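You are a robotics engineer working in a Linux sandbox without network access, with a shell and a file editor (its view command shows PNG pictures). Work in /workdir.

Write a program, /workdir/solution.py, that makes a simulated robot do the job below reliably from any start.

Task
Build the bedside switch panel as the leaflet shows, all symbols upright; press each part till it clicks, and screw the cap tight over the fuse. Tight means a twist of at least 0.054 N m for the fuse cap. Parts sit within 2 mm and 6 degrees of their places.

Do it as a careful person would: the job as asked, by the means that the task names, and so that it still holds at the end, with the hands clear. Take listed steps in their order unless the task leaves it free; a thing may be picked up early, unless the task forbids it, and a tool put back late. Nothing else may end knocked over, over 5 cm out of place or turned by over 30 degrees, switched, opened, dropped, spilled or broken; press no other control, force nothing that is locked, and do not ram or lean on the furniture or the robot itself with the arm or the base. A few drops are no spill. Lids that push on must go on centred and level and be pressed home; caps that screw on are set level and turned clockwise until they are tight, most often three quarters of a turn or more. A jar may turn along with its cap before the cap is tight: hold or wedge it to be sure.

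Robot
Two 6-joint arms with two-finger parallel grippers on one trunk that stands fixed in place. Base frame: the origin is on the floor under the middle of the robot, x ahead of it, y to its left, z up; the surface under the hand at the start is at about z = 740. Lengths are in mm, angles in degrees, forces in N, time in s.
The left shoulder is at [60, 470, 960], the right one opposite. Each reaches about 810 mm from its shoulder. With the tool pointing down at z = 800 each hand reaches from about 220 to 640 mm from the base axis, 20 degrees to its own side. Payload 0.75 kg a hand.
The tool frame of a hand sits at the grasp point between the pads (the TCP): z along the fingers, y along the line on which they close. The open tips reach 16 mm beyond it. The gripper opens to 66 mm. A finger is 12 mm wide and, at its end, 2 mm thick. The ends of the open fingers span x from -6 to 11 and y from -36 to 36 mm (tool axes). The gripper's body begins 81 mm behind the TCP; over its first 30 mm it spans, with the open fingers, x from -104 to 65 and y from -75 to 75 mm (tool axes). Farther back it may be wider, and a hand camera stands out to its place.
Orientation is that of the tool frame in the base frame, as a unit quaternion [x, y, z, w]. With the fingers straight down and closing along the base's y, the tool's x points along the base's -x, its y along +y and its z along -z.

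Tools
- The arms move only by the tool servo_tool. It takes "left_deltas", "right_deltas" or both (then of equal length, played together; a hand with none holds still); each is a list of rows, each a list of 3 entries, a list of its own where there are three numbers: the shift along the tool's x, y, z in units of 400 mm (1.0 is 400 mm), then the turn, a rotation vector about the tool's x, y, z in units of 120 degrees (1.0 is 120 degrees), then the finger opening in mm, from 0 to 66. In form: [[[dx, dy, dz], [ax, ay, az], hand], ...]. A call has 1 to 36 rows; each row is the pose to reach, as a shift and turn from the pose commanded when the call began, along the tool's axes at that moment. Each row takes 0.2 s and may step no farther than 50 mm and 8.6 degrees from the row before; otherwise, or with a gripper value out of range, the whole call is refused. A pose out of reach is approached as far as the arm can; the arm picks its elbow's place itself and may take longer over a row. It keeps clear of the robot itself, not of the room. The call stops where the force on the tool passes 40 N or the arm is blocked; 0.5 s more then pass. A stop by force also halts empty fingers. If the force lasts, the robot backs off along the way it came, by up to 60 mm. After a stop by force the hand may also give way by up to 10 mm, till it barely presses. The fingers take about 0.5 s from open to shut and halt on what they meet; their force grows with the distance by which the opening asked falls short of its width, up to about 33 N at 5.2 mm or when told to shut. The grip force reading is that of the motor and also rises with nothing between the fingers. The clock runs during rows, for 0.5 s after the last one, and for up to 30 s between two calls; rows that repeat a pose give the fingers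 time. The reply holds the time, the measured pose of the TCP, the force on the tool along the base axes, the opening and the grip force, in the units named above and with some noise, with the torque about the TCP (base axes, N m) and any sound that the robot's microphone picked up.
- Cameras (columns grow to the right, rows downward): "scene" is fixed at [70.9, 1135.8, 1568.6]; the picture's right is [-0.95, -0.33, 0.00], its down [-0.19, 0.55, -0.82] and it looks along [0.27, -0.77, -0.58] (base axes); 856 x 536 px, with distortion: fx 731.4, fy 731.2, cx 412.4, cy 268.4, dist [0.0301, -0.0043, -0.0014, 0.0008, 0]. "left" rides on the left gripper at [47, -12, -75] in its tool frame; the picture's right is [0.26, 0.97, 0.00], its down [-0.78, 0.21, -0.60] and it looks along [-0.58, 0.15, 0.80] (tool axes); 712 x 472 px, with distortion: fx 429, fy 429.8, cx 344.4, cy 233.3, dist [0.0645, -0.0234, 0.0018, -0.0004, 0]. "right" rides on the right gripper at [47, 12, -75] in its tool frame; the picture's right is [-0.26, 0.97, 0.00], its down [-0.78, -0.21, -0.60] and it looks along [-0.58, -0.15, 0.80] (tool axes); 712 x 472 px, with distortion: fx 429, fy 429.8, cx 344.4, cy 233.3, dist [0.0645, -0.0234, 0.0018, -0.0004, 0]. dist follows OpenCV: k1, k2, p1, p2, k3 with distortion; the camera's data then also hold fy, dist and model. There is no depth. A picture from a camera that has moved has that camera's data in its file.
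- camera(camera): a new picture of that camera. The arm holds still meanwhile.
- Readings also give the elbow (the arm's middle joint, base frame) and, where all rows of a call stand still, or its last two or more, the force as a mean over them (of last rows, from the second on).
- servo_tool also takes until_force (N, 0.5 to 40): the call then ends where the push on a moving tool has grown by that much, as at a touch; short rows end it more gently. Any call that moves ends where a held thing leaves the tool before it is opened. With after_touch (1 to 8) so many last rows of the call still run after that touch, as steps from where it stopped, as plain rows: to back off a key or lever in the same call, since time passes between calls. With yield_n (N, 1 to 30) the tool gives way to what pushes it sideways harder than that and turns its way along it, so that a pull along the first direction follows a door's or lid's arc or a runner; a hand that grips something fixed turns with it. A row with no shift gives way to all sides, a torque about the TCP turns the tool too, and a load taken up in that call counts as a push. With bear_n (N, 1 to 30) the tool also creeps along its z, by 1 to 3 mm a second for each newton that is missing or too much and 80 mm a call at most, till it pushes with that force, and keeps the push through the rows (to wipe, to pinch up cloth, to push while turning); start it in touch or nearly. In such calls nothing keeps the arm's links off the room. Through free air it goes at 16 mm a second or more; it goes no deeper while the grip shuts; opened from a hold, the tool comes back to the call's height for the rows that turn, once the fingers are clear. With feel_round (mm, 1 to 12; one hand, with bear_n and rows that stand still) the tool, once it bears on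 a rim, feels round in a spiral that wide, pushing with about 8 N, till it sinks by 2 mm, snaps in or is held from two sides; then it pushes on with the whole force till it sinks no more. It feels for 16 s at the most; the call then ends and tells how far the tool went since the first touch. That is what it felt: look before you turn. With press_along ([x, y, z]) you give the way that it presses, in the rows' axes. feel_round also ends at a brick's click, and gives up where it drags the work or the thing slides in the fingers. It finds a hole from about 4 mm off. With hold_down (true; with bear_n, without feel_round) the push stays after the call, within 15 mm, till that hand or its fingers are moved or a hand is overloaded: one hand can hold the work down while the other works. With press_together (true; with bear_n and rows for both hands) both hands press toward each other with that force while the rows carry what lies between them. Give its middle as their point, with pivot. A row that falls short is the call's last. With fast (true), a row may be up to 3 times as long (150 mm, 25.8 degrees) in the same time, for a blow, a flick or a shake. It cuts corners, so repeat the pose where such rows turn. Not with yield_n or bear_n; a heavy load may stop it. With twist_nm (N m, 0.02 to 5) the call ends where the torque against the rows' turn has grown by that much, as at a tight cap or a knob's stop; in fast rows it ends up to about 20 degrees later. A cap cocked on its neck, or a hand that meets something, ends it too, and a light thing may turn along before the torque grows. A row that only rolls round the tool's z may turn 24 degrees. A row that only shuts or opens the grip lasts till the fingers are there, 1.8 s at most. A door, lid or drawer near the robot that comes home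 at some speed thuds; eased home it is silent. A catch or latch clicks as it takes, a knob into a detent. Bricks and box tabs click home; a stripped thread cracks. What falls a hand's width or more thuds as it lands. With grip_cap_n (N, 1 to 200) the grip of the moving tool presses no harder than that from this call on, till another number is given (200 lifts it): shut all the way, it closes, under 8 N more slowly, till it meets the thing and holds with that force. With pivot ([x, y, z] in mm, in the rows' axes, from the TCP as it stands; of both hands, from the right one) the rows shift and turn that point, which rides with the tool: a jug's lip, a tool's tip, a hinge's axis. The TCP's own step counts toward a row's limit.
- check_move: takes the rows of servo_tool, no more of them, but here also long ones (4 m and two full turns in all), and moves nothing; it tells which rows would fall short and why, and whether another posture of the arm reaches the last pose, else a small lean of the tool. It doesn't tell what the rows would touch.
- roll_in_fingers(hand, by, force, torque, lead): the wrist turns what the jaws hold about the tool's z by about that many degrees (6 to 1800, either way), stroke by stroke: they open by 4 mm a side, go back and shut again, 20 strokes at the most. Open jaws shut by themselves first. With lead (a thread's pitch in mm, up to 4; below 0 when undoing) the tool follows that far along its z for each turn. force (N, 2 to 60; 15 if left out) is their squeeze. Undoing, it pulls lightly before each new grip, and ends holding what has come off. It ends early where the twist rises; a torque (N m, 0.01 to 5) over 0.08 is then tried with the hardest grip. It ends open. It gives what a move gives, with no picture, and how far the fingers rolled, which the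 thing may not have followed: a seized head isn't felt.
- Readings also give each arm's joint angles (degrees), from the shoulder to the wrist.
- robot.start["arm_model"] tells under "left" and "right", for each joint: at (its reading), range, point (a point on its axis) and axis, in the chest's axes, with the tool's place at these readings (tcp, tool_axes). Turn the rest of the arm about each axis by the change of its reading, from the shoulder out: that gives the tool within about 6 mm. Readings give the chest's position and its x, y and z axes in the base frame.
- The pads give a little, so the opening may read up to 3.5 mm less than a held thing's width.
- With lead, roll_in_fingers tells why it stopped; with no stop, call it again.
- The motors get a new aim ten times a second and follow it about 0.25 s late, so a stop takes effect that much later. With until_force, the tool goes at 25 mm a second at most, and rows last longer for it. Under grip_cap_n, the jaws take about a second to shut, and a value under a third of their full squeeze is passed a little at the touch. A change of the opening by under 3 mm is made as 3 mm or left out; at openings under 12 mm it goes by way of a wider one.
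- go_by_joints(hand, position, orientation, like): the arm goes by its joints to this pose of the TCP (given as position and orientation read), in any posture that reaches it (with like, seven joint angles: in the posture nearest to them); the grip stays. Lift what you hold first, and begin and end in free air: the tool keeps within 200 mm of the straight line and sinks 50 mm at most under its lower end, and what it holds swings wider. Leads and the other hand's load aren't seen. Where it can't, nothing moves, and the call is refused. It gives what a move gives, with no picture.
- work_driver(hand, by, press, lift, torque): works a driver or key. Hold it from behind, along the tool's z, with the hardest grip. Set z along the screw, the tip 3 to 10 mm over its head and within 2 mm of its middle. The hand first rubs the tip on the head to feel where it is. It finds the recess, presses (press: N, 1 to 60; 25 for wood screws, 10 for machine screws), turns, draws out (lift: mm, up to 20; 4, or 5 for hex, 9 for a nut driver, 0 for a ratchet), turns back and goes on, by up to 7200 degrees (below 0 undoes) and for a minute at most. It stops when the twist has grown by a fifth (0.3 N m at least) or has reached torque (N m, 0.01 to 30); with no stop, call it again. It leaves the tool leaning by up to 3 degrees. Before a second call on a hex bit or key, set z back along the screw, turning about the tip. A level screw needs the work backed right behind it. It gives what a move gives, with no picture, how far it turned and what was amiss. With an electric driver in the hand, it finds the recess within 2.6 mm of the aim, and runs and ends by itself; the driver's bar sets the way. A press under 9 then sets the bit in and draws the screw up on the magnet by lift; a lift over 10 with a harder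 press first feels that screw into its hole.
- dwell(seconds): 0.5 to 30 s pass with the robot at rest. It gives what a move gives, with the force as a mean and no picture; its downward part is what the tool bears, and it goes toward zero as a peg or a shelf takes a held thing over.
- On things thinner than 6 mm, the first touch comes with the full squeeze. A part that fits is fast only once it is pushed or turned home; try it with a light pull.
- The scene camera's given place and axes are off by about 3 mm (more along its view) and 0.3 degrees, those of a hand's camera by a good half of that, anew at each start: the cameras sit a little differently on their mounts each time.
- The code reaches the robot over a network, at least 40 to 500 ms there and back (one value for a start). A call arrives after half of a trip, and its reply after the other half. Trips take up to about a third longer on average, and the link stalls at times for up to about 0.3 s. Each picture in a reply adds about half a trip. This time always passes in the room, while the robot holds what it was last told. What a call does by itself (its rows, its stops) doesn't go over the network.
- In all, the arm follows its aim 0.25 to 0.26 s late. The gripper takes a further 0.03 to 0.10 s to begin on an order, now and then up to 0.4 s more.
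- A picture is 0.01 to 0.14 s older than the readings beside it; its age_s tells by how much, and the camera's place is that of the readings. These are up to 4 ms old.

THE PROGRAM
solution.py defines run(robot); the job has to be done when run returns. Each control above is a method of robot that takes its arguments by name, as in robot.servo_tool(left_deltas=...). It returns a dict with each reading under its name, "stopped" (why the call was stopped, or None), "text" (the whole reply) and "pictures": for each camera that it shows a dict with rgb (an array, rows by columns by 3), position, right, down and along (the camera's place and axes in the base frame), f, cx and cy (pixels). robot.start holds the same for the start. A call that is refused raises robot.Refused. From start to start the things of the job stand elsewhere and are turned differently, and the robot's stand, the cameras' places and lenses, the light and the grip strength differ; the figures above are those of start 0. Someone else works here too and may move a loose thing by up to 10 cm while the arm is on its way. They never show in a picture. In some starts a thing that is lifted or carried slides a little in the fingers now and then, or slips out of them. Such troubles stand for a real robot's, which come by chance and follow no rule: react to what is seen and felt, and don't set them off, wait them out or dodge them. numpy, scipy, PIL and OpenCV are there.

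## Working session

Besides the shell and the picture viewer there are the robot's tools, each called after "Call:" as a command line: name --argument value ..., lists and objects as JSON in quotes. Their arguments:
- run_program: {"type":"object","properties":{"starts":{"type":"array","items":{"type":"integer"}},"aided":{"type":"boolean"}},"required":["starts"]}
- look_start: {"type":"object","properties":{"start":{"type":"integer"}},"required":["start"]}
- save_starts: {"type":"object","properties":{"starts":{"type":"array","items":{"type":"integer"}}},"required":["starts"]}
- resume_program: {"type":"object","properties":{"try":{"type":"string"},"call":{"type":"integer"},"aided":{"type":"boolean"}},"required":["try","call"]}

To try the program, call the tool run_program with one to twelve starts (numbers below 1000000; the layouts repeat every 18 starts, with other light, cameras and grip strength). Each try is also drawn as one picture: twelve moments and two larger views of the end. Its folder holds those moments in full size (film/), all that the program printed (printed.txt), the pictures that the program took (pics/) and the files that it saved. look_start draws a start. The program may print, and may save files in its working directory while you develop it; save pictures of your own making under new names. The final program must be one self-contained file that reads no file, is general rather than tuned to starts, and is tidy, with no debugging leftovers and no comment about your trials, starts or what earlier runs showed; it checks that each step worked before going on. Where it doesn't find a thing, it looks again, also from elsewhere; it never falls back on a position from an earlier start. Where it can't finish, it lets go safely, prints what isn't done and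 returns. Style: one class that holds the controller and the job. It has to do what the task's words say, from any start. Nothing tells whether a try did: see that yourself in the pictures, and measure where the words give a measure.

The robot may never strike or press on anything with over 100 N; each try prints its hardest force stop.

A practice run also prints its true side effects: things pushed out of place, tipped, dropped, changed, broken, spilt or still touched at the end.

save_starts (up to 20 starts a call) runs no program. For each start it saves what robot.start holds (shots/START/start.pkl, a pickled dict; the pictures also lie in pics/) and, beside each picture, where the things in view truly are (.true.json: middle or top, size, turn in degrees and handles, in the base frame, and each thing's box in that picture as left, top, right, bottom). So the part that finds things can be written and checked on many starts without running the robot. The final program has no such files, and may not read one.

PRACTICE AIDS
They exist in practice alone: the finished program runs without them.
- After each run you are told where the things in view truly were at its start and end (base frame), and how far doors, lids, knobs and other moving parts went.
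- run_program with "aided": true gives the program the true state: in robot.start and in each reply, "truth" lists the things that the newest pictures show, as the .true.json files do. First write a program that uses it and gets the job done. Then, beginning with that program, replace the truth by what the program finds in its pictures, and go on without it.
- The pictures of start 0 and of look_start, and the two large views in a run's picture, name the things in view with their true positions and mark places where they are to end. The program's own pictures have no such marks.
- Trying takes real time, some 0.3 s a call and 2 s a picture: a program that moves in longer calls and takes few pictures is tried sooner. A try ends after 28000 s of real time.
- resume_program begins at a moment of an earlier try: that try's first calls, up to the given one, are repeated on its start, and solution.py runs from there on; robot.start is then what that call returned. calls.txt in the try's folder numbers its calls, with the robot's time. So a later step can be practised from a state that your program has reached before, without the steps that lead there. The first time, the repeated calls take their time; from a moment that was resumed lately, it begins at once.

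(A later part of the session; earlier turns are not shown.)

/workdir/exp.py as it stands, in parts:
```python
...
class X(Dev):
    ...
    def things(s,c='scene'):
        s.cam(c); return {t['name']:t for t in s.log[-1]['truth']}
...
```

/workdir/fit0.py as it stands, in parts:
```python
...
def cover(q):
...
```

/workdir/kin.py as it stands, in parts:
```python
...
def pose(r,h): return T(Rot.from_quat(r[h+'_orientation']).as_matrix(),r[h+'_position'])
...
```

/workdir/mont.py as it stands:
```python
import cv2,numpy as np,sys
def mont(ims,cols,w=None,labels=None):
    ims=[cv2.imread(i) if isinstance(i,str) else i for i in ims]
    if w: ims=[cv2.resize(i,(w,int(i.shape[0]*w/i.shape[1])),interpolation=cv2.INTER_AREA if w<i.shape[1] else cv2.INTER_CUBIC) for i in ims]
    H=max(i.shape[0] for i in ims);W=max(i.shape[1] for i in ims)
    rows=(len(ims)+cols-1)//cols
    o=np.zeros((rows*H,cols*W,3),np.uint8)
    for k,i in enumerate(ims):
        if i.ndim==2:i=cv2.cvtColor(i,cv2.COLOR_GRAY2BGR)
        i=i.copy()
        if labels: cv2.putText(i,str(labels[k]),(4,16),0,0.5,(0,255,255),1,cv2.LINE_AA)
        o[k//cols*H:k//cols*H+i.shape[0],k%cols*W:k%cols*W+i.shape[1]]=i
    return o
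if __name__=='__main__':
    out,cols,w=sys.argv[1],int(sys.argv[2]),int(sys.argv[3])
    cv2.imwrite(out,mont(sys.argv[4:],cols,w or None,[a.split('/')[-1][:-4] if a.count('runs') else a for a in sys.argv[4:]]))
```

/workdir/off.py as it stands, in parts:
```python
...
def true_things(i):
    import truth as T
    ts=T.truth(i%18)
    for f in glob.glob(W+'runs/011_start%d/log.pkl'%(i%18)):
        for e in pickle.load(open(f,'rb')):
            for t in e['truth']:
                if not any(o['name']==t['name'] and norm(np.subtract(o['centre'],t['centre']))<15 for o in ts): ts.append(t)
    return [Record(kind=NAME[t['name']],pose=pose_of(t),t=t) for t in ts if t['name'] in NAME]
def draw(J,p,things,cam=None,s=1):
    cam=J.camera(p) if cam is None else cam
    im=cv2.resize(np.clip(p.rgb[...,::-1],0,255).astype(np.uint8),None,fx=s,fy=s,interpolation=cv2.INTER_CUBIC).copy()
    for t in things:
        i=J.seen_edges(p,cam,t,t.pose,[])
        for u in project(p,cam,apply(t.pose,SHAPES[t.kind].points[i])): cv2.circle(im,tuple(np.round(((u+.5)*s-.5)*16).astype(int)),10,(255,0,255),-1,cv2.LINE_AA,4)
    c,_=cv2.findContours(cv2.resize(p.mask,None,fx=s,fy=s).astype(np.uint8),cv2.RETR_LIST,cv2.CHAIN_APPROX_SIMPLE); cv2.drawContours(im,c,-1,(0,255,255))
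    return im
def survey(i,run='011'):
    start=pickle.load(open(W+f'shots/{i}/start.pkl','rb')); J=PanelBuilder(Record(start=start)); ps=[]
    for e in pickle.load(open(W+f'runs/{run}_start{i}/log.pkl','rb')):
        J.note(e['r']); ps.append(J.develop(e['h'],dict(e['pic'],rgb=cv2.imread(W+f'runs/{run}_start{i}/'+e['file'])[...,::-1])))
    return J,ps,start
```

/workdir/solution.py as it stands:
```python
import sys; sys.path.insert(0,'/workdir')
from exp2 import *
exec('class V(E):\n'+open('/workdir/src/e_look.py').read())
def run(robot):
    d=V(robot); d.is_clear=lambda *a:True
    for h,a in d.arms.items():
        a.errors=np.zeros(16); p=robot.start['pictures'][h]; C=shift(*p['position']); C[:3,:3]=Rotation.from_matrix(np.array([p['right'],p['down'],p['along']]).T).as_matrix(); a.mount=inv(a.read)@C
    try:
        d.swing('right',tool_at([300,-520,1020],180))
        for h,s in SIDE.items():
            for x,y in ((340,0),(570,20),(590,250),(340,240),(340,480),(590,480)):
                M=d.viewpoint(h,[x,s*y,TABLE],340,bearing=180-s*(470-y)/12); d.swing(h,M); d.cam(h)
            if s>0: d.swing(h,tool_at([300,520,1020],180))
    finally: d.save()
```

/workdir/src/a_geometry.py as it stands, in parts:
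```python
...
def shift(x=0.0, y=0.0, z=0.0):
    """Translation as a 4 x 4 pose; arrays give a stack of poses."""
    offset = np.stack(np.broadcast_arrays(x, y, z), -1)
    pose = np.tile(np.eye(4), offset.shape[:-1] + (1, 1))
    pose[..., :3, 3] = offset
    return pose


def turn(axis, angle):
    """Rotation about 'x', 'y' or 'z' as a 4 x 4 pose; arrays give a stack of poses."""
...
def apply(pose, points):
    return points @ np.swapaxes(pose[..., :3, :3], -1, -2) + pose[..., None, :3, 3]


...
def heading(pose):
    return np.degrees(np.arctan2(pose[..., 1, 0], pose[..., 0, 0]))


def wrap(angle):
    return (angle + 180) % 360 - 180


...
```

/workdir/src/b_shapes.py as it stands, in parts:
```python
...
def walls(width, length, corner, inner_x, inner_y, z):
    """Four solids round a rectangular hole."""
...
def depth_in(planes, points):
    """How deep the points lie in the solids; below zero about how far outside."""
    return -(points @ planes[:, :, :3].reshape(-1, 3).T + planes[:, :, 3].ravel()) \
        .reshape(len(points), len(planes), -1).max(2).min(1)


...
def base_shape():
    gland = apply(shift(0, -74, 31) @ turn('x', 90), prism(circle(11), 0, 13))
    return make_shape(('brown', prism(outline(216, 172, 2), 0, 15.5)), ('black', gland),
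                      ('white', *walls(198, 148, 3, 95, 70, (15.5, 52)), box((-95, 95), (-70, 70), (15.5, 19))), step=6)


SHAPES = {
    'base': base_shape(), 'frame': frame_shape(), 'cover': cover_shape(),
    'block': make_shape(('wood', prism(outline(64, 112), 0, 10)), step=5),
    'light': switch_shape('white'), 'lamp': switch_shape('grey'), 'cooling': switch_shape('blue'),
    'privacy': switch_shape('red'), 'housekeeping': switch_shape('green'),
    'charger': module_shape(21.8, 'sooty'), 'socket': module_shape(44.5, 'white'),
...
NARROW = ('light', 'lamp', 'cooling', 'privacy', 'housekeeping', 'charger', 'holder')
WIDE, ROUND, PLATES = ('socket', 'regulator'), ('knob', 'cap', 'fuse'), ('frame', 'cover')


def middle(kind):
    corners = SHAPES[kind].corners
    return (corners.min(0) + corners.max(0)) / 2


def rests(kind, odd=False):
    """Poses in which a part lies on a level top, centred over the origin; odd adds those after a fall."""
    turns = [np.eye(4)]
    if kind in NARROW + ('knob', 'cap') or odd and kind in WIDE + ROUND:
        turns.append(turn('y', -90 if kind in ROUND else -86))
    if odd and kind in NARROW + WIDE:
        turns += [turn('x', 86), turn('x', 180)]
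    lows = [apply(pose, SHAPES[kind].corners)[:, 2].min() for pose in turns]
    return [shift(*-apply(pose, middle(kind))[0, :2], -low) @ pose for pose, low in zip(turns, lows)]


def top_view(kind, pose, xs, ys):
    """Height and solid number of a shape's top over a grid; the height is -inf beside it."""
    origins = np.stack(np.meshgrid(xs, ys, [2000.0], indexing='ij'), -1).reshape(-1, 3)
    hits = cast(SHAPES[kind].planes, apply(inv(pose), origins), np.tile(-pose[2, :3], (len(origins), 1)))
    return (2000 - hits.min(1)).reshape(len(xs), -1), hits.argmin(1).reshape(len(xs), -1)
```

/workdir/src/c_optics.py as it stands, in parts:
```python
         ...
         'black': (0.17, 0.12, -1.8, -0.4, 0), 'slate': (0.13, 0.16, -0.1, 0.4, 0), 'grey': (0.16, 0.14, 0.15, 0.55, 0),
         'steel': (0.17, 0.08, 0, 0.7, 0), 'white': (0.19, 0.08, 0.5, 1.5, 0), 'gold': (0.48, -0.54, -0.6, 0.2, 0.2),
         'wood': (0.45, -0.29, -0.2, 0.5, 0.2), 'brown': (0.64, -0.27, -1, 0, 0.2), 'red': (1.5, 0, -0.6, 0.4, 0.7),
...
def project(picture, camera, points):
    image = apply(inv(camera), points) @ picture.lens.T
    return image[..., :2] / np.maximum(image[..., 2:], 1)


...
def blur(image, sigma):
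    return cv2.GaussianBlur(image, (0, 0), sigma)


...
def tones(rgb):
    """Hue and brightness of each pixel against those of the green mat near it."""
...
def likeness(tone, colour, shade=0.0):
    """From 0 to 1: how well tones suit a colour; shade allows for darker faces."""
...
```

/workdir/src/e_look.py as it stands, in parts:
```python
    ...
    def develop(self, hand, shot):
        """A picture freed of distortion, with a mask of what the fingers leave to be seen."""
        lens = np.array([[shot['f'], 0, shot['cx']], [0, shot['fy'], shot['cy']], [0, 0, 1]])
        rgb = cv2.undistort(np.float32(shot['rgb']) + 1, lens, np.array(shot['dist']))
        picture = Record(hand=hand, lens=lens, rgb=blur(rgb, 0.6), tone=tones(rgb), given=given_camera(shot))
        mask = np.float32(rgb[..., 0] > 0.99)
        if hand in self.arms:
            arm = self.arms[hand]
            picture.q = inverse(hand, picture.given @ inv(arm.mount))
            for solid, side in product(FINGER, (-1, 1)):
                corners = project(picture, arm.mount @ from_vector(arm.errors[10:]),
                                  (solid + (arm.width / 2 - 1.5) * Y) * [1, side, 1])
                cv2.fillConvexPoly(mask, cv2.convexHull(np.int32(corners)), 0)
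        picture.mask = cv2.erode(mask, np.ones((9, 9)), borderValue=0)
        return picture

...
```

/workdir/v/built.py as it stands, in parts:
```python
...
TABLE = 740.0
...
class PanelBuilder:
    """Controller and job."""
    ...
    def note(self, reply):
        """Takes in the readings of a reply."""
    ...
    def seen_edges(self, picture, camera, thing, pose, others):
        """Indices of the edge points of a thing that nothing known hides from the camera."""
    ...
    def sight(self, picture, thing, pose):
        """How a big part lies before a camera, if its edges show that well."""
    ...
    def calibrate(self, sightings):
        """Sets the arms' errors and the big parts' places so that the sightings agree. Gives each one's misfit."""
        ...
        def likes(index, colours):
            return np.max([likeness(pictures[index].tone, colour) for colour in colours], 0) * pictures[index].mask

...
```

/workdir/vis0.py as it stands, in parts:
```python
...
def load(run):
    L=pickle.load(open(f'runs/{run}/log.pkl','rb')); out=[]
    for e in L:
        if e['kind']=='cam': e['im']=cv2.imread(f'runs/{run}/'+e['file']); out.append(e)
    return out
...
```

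```bash
cd /workdir && cat >> off.py <<'E'
COL={'mat':(60,110,60),'dark':(90,40,90),'black':(40,40,40),'slate':(200,140,110),'grey':(170,170,170),'steel':(200,200,120),'white':(255,255,255),'gold':(0,140,200),'wood':(130,180,230),'brown':(30,60,130),'red':(0,0,255),'yellow':(0,255,255),'green':(0,255,0),'blue':(255,0,0)}
def classes(p):
    L=np.array([likeness(p.tone,c) for c in COL]); k=L.argmax(0); m=L.max(0)[...,None]
    return np.uint8((np.array(list(COL.values()))[k]*m+(1-m)*[255,0,255])*p.mask[...,None])
E
cat > t.py <<'E'
from off import *
ims=[]
for i,ks in ((6,(3,4,0)),(3,(3,9,8))):
    J,ps,st=survey(i)
    ims+=[draw(J,ps[k],[]) for k in ks]+[classes(ps[k]) for k in ks]
cv2.imwrite('v/a.png',mont(ims,3,600))
E
python3 t.py
```

```text
(no output)
```

View /workdir/v/a.png

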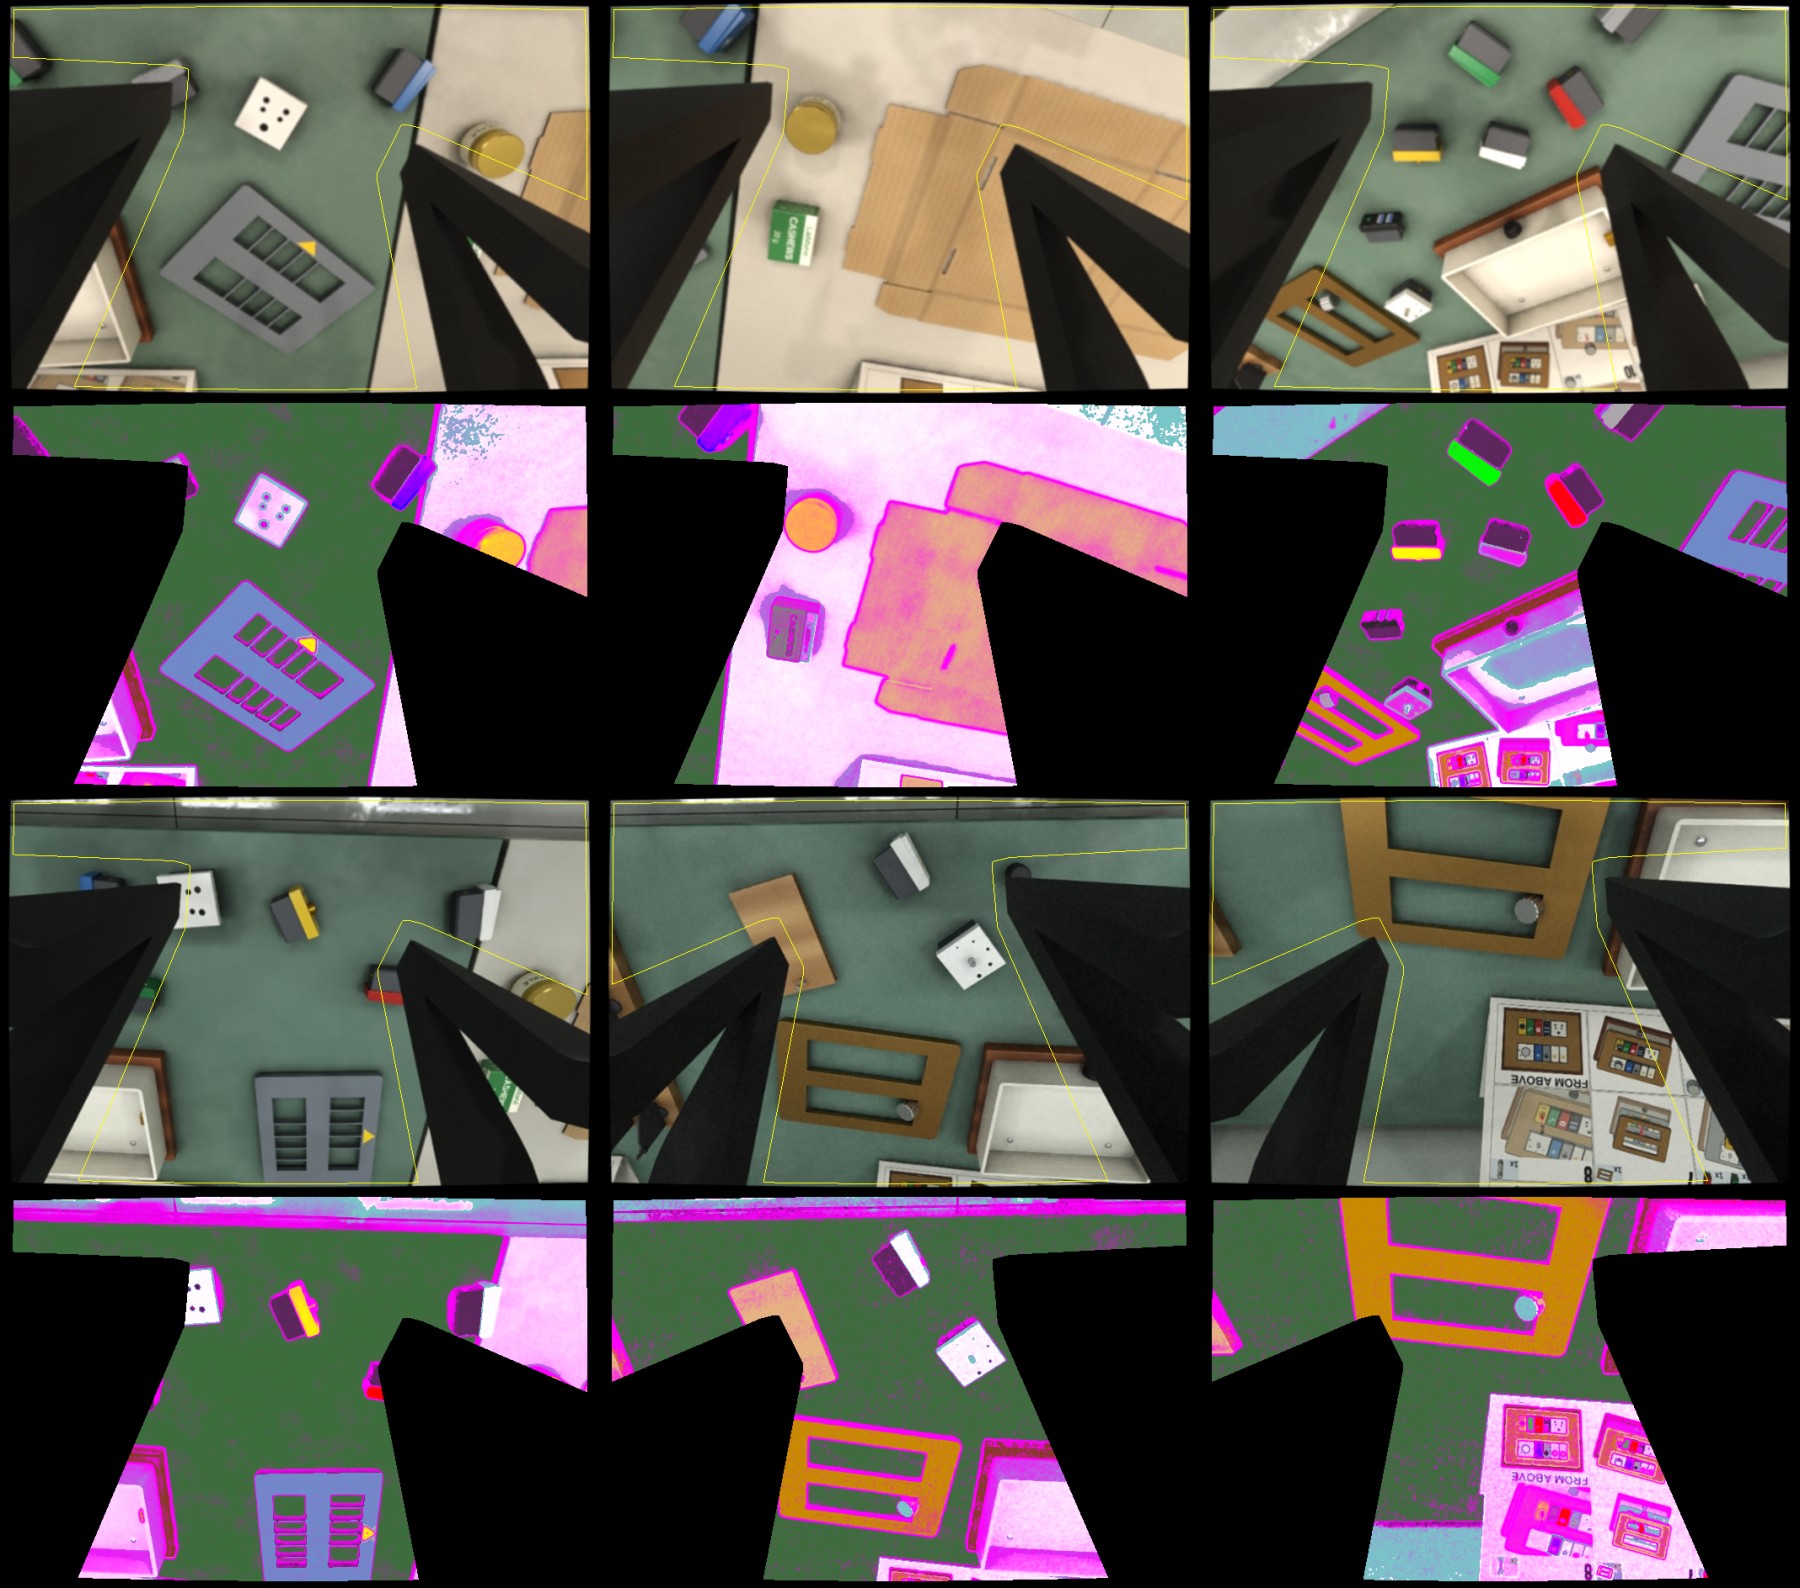

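```bash
cd /workdir && cat > t.py <<'E'
from off import *
from vis0 import load
st=pickle.load(open('shots/10/start.pkl','rb')); J=PanelBuilder(Record(start=st)); ims=[]
for e in [load('005_start10')[i] for i in (63,65,67,69,72,76)]:
    J.note(e['r']); p=J.develop(e['h'],dict(e['pic'],rgb=e['im'][...,::-1])); print(e['tag'],p.mask.mean()); ims.append(draw(J,p,[]))
cv2.imwrite('v/a.png',mont(ims,3,500))
E
python3 t.py
```

```text
g66 0.5629493
g45 0.47082996
g24 0.35901794
g0 0.31439844
g45 0.4684078
g0 0.3388045
```

View /workdir/v/a.png

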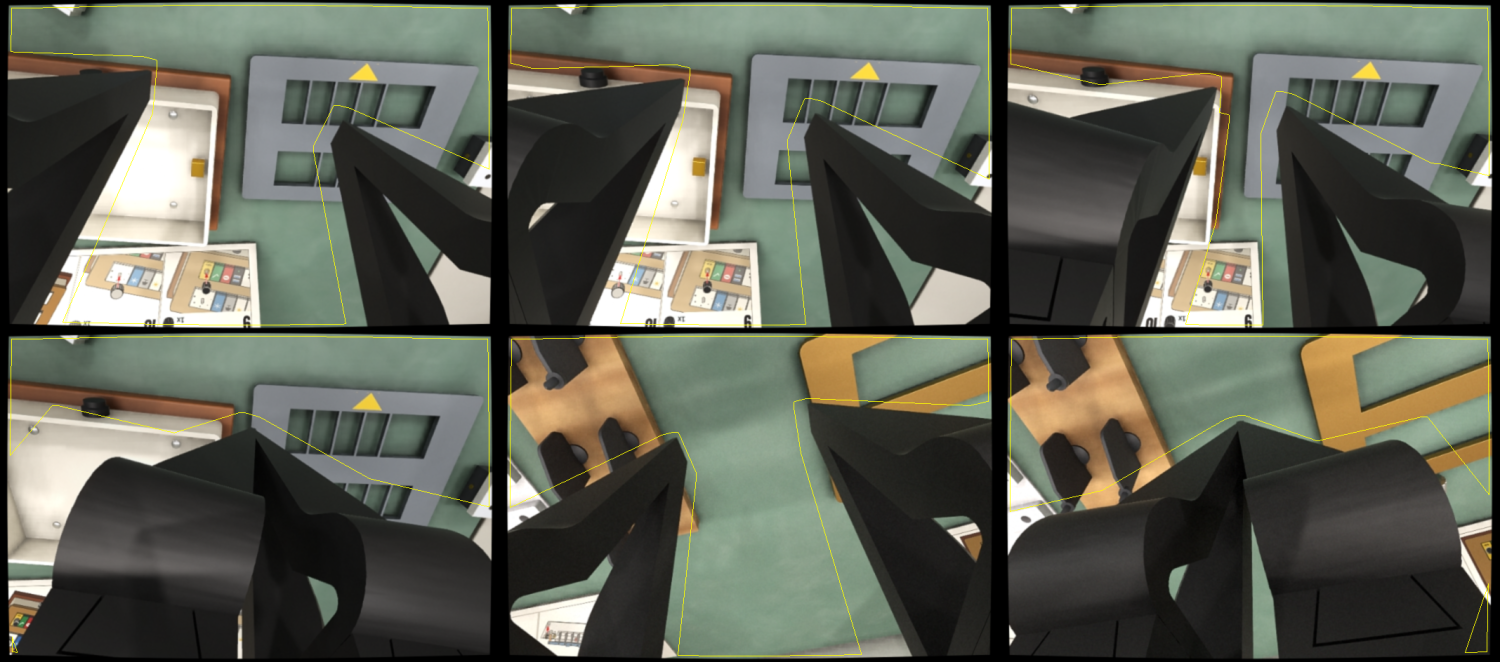

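```bash
cd /workdir && cat > src/h_search.py <<'E'
    # ------------------------------------------------------------ finding things by their colours

    def flatten(self, picture, image, xs, ys, height):
        """An image that belongs to a picture, as it falls on a level grid."""
        grid = np.array([[0, xs[1] - xs[0], xs[0]], [ys[1] - ys[0], 0, ys[0]], [0, 0, TABLE + height], [0, 0, 1]])
        return cv2.warpPerspective(image, picture.lens @ inv(self.camera(picture))[:3] @ grid, (len(ys), len(xs)),
                                   flags=cv2.INTER_LINEAR | cv2.WARP_INVERSE_MAP)

    def covered(self, picture, things):
        """Mask of the pixels that these things cover."""
        mask, camera = np.zeros_like(picture.mask), self.camera(picture)
        for thing in things:
            corners = apply(thing.pose, SHAPES[thing.kind].corners)
            if apply(inv(camera), corners)[:, 2].min() > 10:
                cv2.fillConvexPoly(mask, cv2.convexHull(np.int32(project(picture, camera, corners))), 1)
        return mask

    def search(self, kind, pictures, region, others=(), odd=False, yaws=None):
        """Likely poses of a part in a region (x from, x to, y from, y to) as (score, pose), best first."""
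        shape = SHAPES[kind]
        size = norm(np.ptp(shape.corners, axis=0))
        step = np.clip(size / 20, 1.2, 4)
        half = int((size / 2 + 10) / step)
        span = np.arange(-half, half + 1) * step
        xs, ys = (np.arange(low + span[0], high - span[0], step) for low, high in (region[:2], region[2:]))
        pictures = [p for p in pictures if self.flatten(p, p.mask, xs[::4], ys[::4], 0).any()]
        masks = [p.mask * (1 - self.covered(p, [o for o in others if o.kind not in FLOORS])) for p in pictures]

        @cache
        def layer(colours, height):
            total, seen = np.full((2, len(xs), len(ys)), 0.01, np.float32) * np.float32([0.3, 1])[:, None, None]
            for picture, mask in zip(pictures, masks):
                total += self.flatten(picture, mask * np.max([picture.likes(c) for c in colours], 0), xs, ys, height)
                seen += self.flatten(picture, mask, xs, ys, height)
            return total / seen

        def share(group, angle):
            spin = cv2.getRotationMatrix2D((half, half), float(angle), 1)
            return sum(cv2.filter2D(image, -1, cv2.warpAffine(np.float32(spots), spin, spots.shape))
                       for spots, image in group)[half:-half, half:-half]

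        found = []
        for rest, lift in product(rests(kind, odd), (0, 10) if kind in ROUND else (0,)):
            heights, solids = top_view(kind, rest, span, span)
            colours, levels = np.array(shape.colours)[solids], np.round(heights / 5) * 5 + lift
            ground = ('mat', 'gold', 'wood') if kind in ROUND else ('mat',)
            ring = abs(ndimage.distance_transform_edt(heights < 0) * step - 6) < 3.5
            groups = [[(ring / ring.sum(), np.maximum(layer(ground, lift), layer(ground, levels.max())))]]
            for colour in set(colours[heights > 0]):
                own = (colours == colour) & (heights > 0)
                spots = [own & (levels == level) for level in set(levels[own])]
                spots = [spot for spot in spots if spot.sum() > 0.15 * own.sum()]
                groups.append([(spot / np.sum(spots), layer((colour,), levels[spot][0])) for spot in spots])
            angles = np.arange(0, 360, 4 if size > 100 else 10) if yaws is None else yaws
            angles = angles[:1] if kind in ROUND and rest[2, 2] > 0.9 else angles
            scores = np.array([np.prod([share(group, angle) + 0.15 for group in groups], 0) for angle in angles])
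            best = scores.max(0) ** (1 / len(groups)) - 0.15
            for i, j in zip(*np.nonzero((best > 0.33) & (best == ndimage.maximum_filter(best, half)))):
                place = shift(xs[half + i], ys[half + j], TABLE + lift) @ turn('z', angles[scores[:, i, j].argmax()])
                found.append((best[i, j], place @ rest))
        found = [item for item in found if not any(overlap(kind, item[1], other) for other in others)]
        return sorted(found, key=lambda item: -item[0])

E
python3 - <<'E'
s=open('src/b_shapes.py').read()
s=s.replace("('white', *walls(198, 148, 3, 95, 70","('cream', *walls(198, 148, 3, 95, 70")
s=s.replace("WIDE, ROUND, PLATES = ('socket', 'regulator'), ('knob', 'cap', 'fuse'), ('frame', 'cover')","WIDE, ROUND, PLATES = ('socket', 'regulator'), ('knob', 'cap', 'fuse'), ('frame', 'cover')\nFLOORS = PLATES + ('block',)")
s+='''
def overlap(kind, pose, other):
    """Whether a part at this pose would share its room with another thing."""
    pairs = ((kind, pose, other.kind, other.pose), (other.kind, other.pose, kind, pose))
    return any(depth_in(SHAPES[b].planes, apply(inv(at) @ place, middle(a) + 0.5 * (SHAPES[a].corners - middle(a)))).max() > 0
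               for a, place, b, at in pairs)

'''
open('src/b_shapes.py','w').write(s)
s=open('src/c_optics.py').read()
s=s.replace("'white': (0.19, 0.08, 0.5, 1.5, 0),","'white': (0.21, 0.05, 0.45, 1.5, 0.7), 'cream': (0.22, 0.02, 0, 1.5, 0.7),\n        ")
open('src/c_optics.py','w').write(s)
s=open('src/e_look.py').read()
s=s.replace("        mask = np.float32(rgb[..., 0] > 0.99)","        picture.likes = cache(lambda colour: cv2.dilate(likeness(tone, colour), np.ones((3, 3))))\n        mask = np.float32(rgb[..., 0] > 0.99)")
s=s.replace("        picture = Record(hand=hand, lens=lens, rgb=blur(rgb, 0.6), tone=tones(rgb),","        tone = tones(rgb)\n        picture = Record(hand=hand, lens=lens, rgb=blur(rgb, 0.6), tone=tone,")
open('src/e_look.py','w').write(s)
E
cat > t.py <<'E'
from off import *
for i in map(int,sys.argv[1:]):
    J,ps,st=survey(i); T=true_things(i); t0=time.time(); big=[]
    for k in ('base','frame','cover'):
        r=J.search(k,ps,(380,700,-520,520)); t=[t for t in T if t.kind==k][0]
        print(i,k,['%.2f %d,%d,%d'%(s,*(p-t.pose)[:2,3],wrap(heading(p)-heading(t.pose))) for s,p in r[:3]],end=' '); big.append(Record(kind=k,pose=r[0][1]))
    print('%.0fs'%(time.time()-t0))
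    S=[]
    for p in ps:
        for t in big:
            if len(J.seen_edges(p,J.camera(p),t,t.pose,[]))<.2*len(SHAPES[t.kind].points): continue
            x,y=t.pose[:2,3]; r=J.search(t.kind,[p],(x-50,x+50,y-50,y+50),yaws=heading(t.pose)+np.arange(-9,10,3))
            if r: S+=J.sight(p,t,r[0][1])
    m=J.calibrate(S)
    print('  ',' '.join('%s%s%.1f/%.0f'%(s.picture.hand[0],s.thing.kind[0],s.share,x) for s,x in zip(S,m)),'%.0fs'%(time.time()-t0))
    P0=[[t for t in T if t.kind==b.kind][0].pose for b in big]
    print('   ',[(t.pose[:2,3]-p0[:2,3]).round(1).tolist()+[round(float(wrap(heading(t.pose)-heading(p0))),1)] for t,p0 in zip(big,P0)])
    pickle.dump(({h:a.errors for h,a in J.arms.items()},[(t.kind,t.pose) for t in big]),open(f'v/cal{i}.pkl','wb'))
E
export OMP_NUM_THREADS=1; python3 t.py 0 1 2 3 4 > v/o1.txt & python3 t.py 5 6 7 8 > v/o2.txt; wait; cat v/o1.txt v/o2.txt
```

```text
0 base ['0.67 6,9,0', '0.41 -150,46,176'] 0 frame ['0.52 8,21,2', '0.42 -224,-167,174', '0.37 -116,17,-170'] 0 cover ['0.73 11,5,179'] 5s
   lc0.8/1 lb0.9/1 lb0.7/6 lf0.7/0 lb0.9/1 lf0.8/1 lf0.9/1 lf0.9/0 rb0.9/1 rf0.7/1 rb0.9/1 rc0.8/1 rc0.9/0 rc0.8/0 8s
    [[-5.0, -0.9, -0.2], [-3.6, -1.0, 0.0], [-4.6, -1.2, -179.9]]
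1 base ['0.49 9,11,0', '0.33 -142,43,-12'] 1 frame ['0.66 8,18,0', '0.48 -172,-54,160', '0.33 -172,-314,-164'] 1 cover ['0.67 17,14,4'] 3s
   lc0.8/1 lc0.8/1 lb0.9/1 lf0.8/1 lb0.9/1 lf0.8/1 lf0.9/1 rb0.9/2 rf0.6/10 rc0.8/2 rc0.9/2 5s
    [[-1.7, 2.0, 0.5], [-2.3, 2.0, -0.0], [-0.8, 2.0, 0.1]]
2 base ['0.50 -5,-2,1'] 2 frame ['0.54 -16,13,2', '0.44 -192,-23,46'] 2 cover ['0.63 -17,0,176'] 3s
   lb0.8/6 lc0.8/1 lb0.9/1 lf0.8/1 lf0.8/1 lf0.9/2 rb0.7/4 rf0.7/1 rb0.8/1 rc0.8/1 rb0.9/1 rc0.8/1 5s
    [[4.8, 1.1, 0.8], [3.3, 1.4, 0.3], [5.2, 1.1, -179.6]]
3 base ['0.44 -1,17,0', '0.33 -217,478,60'] 3 frame ['0.57 5,14,-3', '0.46 -207,22,109'] 3 cover ['0.70 -14,9,-2'] 3s
   lb0.7/8 lc0.9/1 lb0.9/2 lf0.6/5 lf0.8/1 lb0.9/1 lf0.9/0 rb0.7/4 rf0.8/1 rb0.9/1 rc0.8/0 rb0.9/2 rc0.9/1 5s
    [[6.3, -7.5, -0.6], [9.1, -6.6, -0.9], [3.0, -7.9, -1.1]]
4 base ['0.53 -7,0,-1', '0.36 -104,428,95', '0.36 -71,275,-89'] 4 frame ['0.65 -4,-4,0', '0.35 -132,-92,-180'] 4 cover ['0.66 12,-1,0', '0.48 16,-169,0'] 3s
   lb0.9/2 lf0.9/1 lc0.8/1 lb0.9/1 lf0.8/1 lf0.9/1 lb0.6/9 lf0.8/1 rb0.9/2 rf0.8/1 rb0.9/2 rc0.9/1 rb0.9/1 rc0.9/1 5s
    [[-3.9, 3.0, -0.1], [-4.9, 3.2, -0.0], [-3.2, 2.3, 0.6]]
5 base ['0.47 9,2,-2'] 5 frame ['0.56 -13,-24,-1'] 5 cover ['0.64 17,-2,-176'] 5s
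   lb0.9/1 lc0.9/1 lb0.9/1 lf0.8/0 lf0.8/1 lb0.9/1 lf0.9/1 rb0.8/3 rf0.8/2 rb0.9/3 rc0.8/2 rb0.9/2 rc0.8/2 7s
    [[-1.7, 3.9, 0.2], [-4.1, 4.5, 0.8], [0.8, 3.1, -179.3]]
6 base ['0.62 -2,4,-2', '0.37 -163,-4,178'] 6 frame ['0.61 9,-1,0', '0.36 -107,-317,28', '0.36 -155,-237,120'] 6 cover ['0.67 -8,3,1'] 3s
   lb0.9/2 lc0.8/1 lb0.6/5 lf0.8/0 lf0.8/1 lf0.7/1 rb0.9/1 rf0.9/1 rb0.9/1 rc0.9/1 rb0.7/5 rc0.9/0 6s
    [[3.5, 3.1, 0.1], [2.8, 2.6, -0.1], [4.0, 2.3, 0.2]]
7 base ['0.49 -11,-22,0'] 7 frame ['0.51 -18,20,-2', '0.42 -150,-24,78'] 7 cover ['0.66 -14,-17,-3'] 3s
   lb0.6/7 lb0.8/1 lf0.7/0 lf0.8/1 lf0.7/1 rf0.9/1 rb0.9/2 rb0.9/3 rc0.8/2 rb0.9/1 rc0.9/0 rc0.8/2 5s
    [[9.8, 2.4, 0.3], [7.8, 2.6, 0.8], [11.7, 1.4, 0.5]]
8 base ['0.48 -13,5,5'] 8 frame ['0.59 8,3,1', '0.44 -192,-413,-66'] 8 cover ['0.64 6,1,179'] 4s
   lc0.8/2 lb0.9/1 lb0.9/2 lf0.8/1 lb0.9/1 lf0.7/1 lf0.6/2 lf0.9/1 rb0.9/2 rf0.8/0 rb0.7/5 rc0.8/1 rc0.8/1 rc0.9/1 6s
    [[3.3, 6.5, 0.3], [2.0, 6.6, 0.3], [6.0, 6.8, -179.5]]
```

```bash
cd /workdir && cat >> src/h_search.py <<'E'
    def around(self, thing, reach=np.inf):
        """The other things whose places are known, within this distance of it."""
        return [other for other in self.things if other is not thing and other.pose is not None
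                and (reach == np.inf or norm((other.pose - thing.pose)[:2, 3]) < reach + radius(other.kind))]

    def find(self, thing, pictures, region, odd=False):
        """Gives a thing the pose that colours and edges speak for most. False if none is good enough."""
        trials, others = [], self.around(thing)
        for score, pose in self.search(thing.kind, pictures, region, others, odd)[:4]:
            trial = Record(kind=thing.kind, pose=pose)
            near = [other for other in self.around(trial, 60) if other is not thing]
            fit = self.fit(trial, pictures, others=near, reach=4)
            if fit.count > 10 and fit.share > 0.4:
                trials.append((score + fit.share, fit.pose))
        if trials:
            thing.pose = max(trials, key=lambda trial: trial[0])[1]
        return bool(trials)

E
python3 - <<'E'
s=open('src/b_shapes.py').read()
s=s.replace('''def rests(kind''','''def radius(kind):
    return norm(np.ptp(SHAPES[kind].corners, axis=0)) / 2


def rests(kind''')
open('src/b_shapes.py','w').write(s)
E
cat > t.py <<'E'
from off import *
cen=lambda t:apply(t.pose,middle(t.kind))[0]
for i in map(int,sys.argv[1:]):
    J,ps,st=survey(i); T=true_things(i); er,big=pickle.load(open(f'v/cal{i}.pkl','rb'))
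    for h in er: J.arms[h].errors=er[h]
    J.things=[Record(kind=k,pose=p) for k,p in big]
    b=[t for t in T if t.kind=='base'][0]; d=dict(big)['base']@inv(b.pose); t0=time.time(); o=[]
    for t in T: t.pose=d@t.pose
    for k in 'block privacy cooling housekeeping holder socket regulator light light lamp charger knob cap'.split():
        x=Record(kind=k,pose=None); J.things.append(x)
        if not J.find(x,ps,(255,690,-620,600)): o.append('NO '+k); continue
        t=min(T,key=lambda t:norm(cen(t)-cen(x))); e=norm(cen(t)-cen(x)); a=np.degrees(np.arccos(np.clip(abs(t.pose[:3,2]@x.pose[:3,2]),-1,1)))
        if e>3 or a>10 or (t.kind!=k and k not in WIDE): o.append('%s=%s(%.0f,%.0f)@%d,%d'%(k,t.kind,e,a,*cen(x)[:2]))
    print(i,o,'%.0fs'%(time.time()-t0))
E
export OMP_NUM_THREADS=1; python3 t.py 0 1 2 3 4 > v/o1.txt & python3 t.py 5 6 7 8 > v/o2.txt; wait; cat v/o1.txt v/o2.txt
```

```text
0 ['socket=regulator(6,0)@375,-105', 'regulator=socket(6,0)@396,128', 'cap=knob(129,0)@446,-440'] 16s
1 ['charger=charger(4,1)@375,-258'] 16s
2 ['block=fuse(49,0)@366,-323', 'housekeeping=housekeeping(3,1)@372,-143', 'holder=holder(4,1)@341,158', 'light=light(4,0)@319,277', 'light=light(5,1)@354,-430', 'lamp=lamp(3,1)@384,259', 'knob=knob(3,0)@439,-165', 'cap=cap(4,0)@590,-490'] 15s
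3 ['socket=regulator(6,0)@399,-168', 'regulator=socket(6,0)@344,131', 'light=lamp(1,0)@469,-36', 'lamp=light(2,1)@357,382', 'knob=knob(2,88)@608,-229'] 16s
4 ['block=fuse(44,0)@313,-322', 'NO cooling', 'socket=regulator(6,0)@282,-202', 'regulator=socket(6,0)@349,231', 'light=lamp(2,0)@392,67', 'NO lamp', 'cap=cap(12,87)@319,-369'] 17s
5 ['block=fuse(45,0)@387,-270', 'socket=regulator(6,0)@331,93', 'regulator=socket(6,0)@429,82', 'cap=cap(205,90)@379,-538'] 16s
6 ['block=fuse(45,0)@331,-322', 'NO knob'] 17s
7 ['block=fuse(45,0)@389,-424', 'socket=regulator(6,0)@340,-209', 'regulator=socket(6,0)@331,-35', 'cap=cap(2,86)@567,-220'] 16s
8 ['socket=regulator(6,0)@377,-300', 'regulator=socket(6,0)@411,390', 'charger=charger(4,8)@336,-86'] 16s
```

```bash
cd /workdir && python3 - <<'E'
import pickle
s=pickle.load(open('shots/0/start.pkl','rb'))
for h in ('left','right'): print([ (j['range']) for j in s['arm_model'][h]['joints']] if 'joints' in s['arm_model'][h] else s['arm_model'][h])
E
grep -h "stopped\|STOP" runs/*/printed.txt | sort | uniq -c | head; sed -n 1,12p runs/010_start10/calls.txt; cat runs/010_start10/solution.py | head -50
```

```text
{'at': [18.86, 13.37, 0.0, 82.27, 0.05, 85.29, 18.81], 'range': [[-175.0, 175.0], [-104.0, 70.0], [0.0, 0.0], [2.0, 178.0], [-175.0, 175.0], [-105.0, 126.0], [-175.0, 175.0]], 'point': [[60.0, 470.0, -48.1], [60.0, 470.0, 0.0], [60.0, 470.0, 0.0], [180.5, 428.8, 278.1], [368.8, 364.5, 258.5], [463.0, 332.3, 248.6], [461.3, 332.8, 143.9]], 'axis': [[0.0, 0.0, -1.0], [0.3233, 0.9463, 0.0], [0.0, 0.0, 0.0], [0.3233, 0.9463, 0.0], [-0.9417, 0.3218, 0.0982], [0.3233, 0.9463, -0.0009], [0.0156, -0.0044, 0.9999]], 'slides': [False, False, False, False, False, False, False], 'tcp': [459.9, 333.2, 48.9], 'tool_axes': [[-0.9999, 0.0001, 0.0148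], [0.0002, 1.0, 0.0044], [-0.0148, 0.0044, -0.9999]]}
{'at': [53.36, 23.1, 0.0, 72.04, 0.03, 85.86, 53.06], 'range': [[-175.0, 175.0], [-104.0, 70.0], [0.0, 0.0], [2.0, 178.0], [-175.0, 175.0], [-105.0, 126.0], [-175.0, 175.0]], 'point': [[60.0, -470.0, -48.0], [60.0, -470.0, 0.0], [60.0, -470.0, 0.0], [162.9, -331.6, 252.6], [281.8, -171.8, 234.7], [341.2, -91.8, 225.7], [340.1, -93.3, 121.0]], 'axis': [[0.0, 0.0, 1.0], [-0.8024, 0.5967, 0.0], [0.0, 0.0, 0.0], [-0.8024, 0.5967, 0.0], [0.5943, 0.7992, -0.0895], [-0.8024, 0.5968, 0.0006], [-0.0108, -0.0136, -0.9998]], 'slides': [False, False, False, False, False, False, False], 'tcp': [339.1, -94.6, 26.0], 'tool_axes': [[-0.9999, -0.0044, 0.0101], [-0.0046, 0.9999, -0.0135], [-0.0101, -0.0136, -0.9999]]}
      1 11 [11.9 -8.6 -4.1] [1.8 -0.3 2.4] stopped in row 1 (left hand): the force on the tool passed its limit at 40 N (the readings are from after the stop); the commanded pose is now the measured one he readings are from after the stop); the commanded pose is now the measured one
      1 3 [378.9 332.5 740.3] [-1.2 0.4 0.7] [0.08, 0.16, -0.04] [-0.25, 3.13, -0.55, -0.46, -2.75, 0.37] stopped in row 1 (left hand): the force on the tool passed its limit at 49 N (the readings are from after the stop); the commanded pose is now the measured one
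      1 STOP  stopped in row 1 (left hand): the force on the tool passed its limit at 40 N (the readings are from after the stop); the commanded pose is now the measured one
      1 STOP  stopped in row 1 (left hand): the force on the tool passed its limit at 49 N (the readings are from after the stop); the commanded pose is now the measured one
      1 STOP  stopped in row 2 (left hand): the force on the tool passed its limit at 40 N (the readings are from after the stop); the commanded pose is now the measured one
      1 chest axes: [[1.0, 0.0, 0.0], [0.0, 1.0, -0.0001], [0.0, 0.0001, 1.0]] [] real 0.7305264472961426 ['stopped', 'text', 'time_s', 'left_position', 'left_orientation', 'left_contact_force', 'left_wrist_torque', 'left_gripper_width', 'left_grip_force', 'left_joint angles', 'left_elbow', 'right_position', 'right_orientation', 'right_contact_force', 'right_wrist_torque', 'right_gripper_width', 'right_grip_force', 'right_joint angles', 'right_elbow', "left joints allow a turn about the tool's z of", 'chest position', 'chest axes', 'pictures']
      1 chest axes: [[1.0, 0.0, 0.0], [0.0, 1.0, -0.0001], [0.0, 0.0001, 1.0]] [] real 1.020829439163208 ['stopped', 'text', 'time_s', 'left_position', 'left_orientation', 'left_contact_force', 'left_wrist_torque', 'left_gripper_width', 'left_grip_force', 'left_joint angles', 'left_elbow', 'right_position', 'right_orientation', 'right_contact_force', 'right_wrist_torque', 'right_gripper_width', 'right_grip_force', 'right_joint angles', 'right_elbow', "left joints allow a turn about the tool's z of", 'chest position', 'chest axes', 'pictures']
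      1 chest axes: [[1.0, 0.0, 0.0], [0.0, 1.0, -0.0001], [0.0, 0.0001, 1.0]] [] real 1.236180305480957 ['stopped', 'text', 'time_s', 'left_position', 'left_orientation', 'left_contact_force', 'left_wrist_torque', 'left_gripper_width', 'left_grip_force', 'left_joint angles', 'left_elbow', 'right_position', 'right_orientation', 'right_contact_force', 'right_wrist_torque', 'right_gripper_width', 'right_grip_force', 'right_joint angles', 'right_elbow', "left joints allow a turn about the tool's z of", 'chest position', 'chest axes', 'pictures']
      1 chest axes: [[1.0, 0.0, 0.0], [0.0, 1.0, 0.0], [0.0, 0.0, 1.0]] [] real 0.4986002445220947 ['stopped', 'text', 'time_s', 'left_position', 'left_orientation', 'left_contact_force', 'left_wrist_torque', 'left_gripper_width', 'left_grip_force', 'left_joint angles', 'left_elbow', 'left hand out of reach, approached as far as the arm can', 'right_position', 'right_orientation', 'right_contact_force', 'right_wrist_torque', 'right_gripper_width', 'right_grip_force', 'right_joint angles', 'right_elbow', "left joints allow a turn about the tool's z of", 'chest position', 'chest axes', 'pictures']
      1 chest axes: [[1.0, 0.0, 0.0], [0.0, 1.0, 0.0], [0.0, 0.0, 1.0]] [] real 0.5453345775604248 ['stopped', 'text', 'time_s', 'left_position', 'left_orientation', 'left_contact_force', 'left_wrist_torque', 'left_gripper_width', 'left_grip_force', 'left_joint angles', 'left_elbow', 'left hand out of reach, approached as far as the arm can', 'right_position', 'right_orientation', 'right_contact_force', 'right_wrist_torque', 'right_gripper_width', 'right_grip_force', 'right_joint angles', 'right_elbow', "left joints allow a turn about the tool's z of", 'chest position', 'chest axes', 'pictures']
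1 2.5 s servo_tool
2 2.7 s camera
3 6.0 s servo_tool
4 7.7 s servo_tool
5 8.6 s servo_tool
6 9.5 s servo_tool
7 10.4 s servo_tool
8 10.6 s camera
9 11.6 s servo_tool
10 12.6 s servo_tool
11 13.5 s servo_tool
12 14.4 s servo_tool
import sys; sys.path.insert(0,'/workdir')
from exp2 import *
def run(robot):
    d=E(robot); h='left'
    try:
        d.swing('right',tool_at([330,-400,980],180))
        F=flat(d.show('grid frame')); Gs=[tool_at([11.25,0,3.5],b) for b in (0,180)]; G=Gs[d.best(h,[F@G for G in Gs])]
        N=d.pick(h,F@G,44); G=inv(F)@N; G[1,3]=0
        B=flat(d.show('switch panel base'))@shift(z=47); d.over(h,B@G); B=flat(d.show('switch panel base'))@shift(z=47)
        d.settle(h,shift(z=9)@B@G,.8); d.show('grid frame'); d.slide(h,shift(z=3)@B@G); d.say(h,'in',B@G); d.press(h,B@G); d.slide(h,d.tool(h),push=.1); d.fingers(h,44); d.slide(h,shift(z=60)@B@G)
        d.show('grid frame'); d.show('switch panel base')
        for name,slot in (('cooling switch',(11.25,35)),('lamp switch',(-11.25,35))):
            L=lying(d.show(name)); Gs=[shift(z=26)@turn('y',86)@tool_at([0,0,-5],b) for b in (0,180)]; G=Gs[d.best(h,[L@G for G in Gs])]
            print((L@G)[:3]); d.pick(h,L@G); d.show(name)
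            L=shift(440,330,750.6)@turn('z',-90)@turn('y',-86)@shift(z=-17.4); d.put(h,L@G); L=lying(d.show(name))
            G=shift(z=26)@turn('y',40)@tool_at([0,0,-4],180); print((L@G)[:3],d.angles(h,L@G)); d.pick(h,L@G); d.show(name)
            U=shift(440,330,740)@turn('z',90); print(d.angles(h,U@G)); d.put(h,U@G); U=flat(d.show(name),740)
            B=flat(d.show('switch panel base')); S=B@shift(*slot,57.6-21)
            Gs=[tool_at([0,0,24],b,l) for b,l in ((180,10),(0,-10))]; G=Gs[d.best(h,[S@G for G in Gs])]
            N=d.pick(h,U@G); d.show(name); G=inv(U)@N; G[1,3]=0
            d.over(h,S@G); d.settle(h,shift(z=26)@S@G,.7,6); d.say(h,'above',S@G); d.cam(h,'above')
            for z in (18,12,6,2): d.slide(h,shift(z=z)@S@G); d.say(h,'in %d'%z,S@G)
            d.press(h,S@G); d.cam(h,'in'); d.slide(h,d.tool(h),push=.1); d.fingers(h,54); d.slide(h,shift(z=50)@S@G); d.cam(h,'done'); d.show(name); d.show('switch panel base')
    finally: d.save()
```

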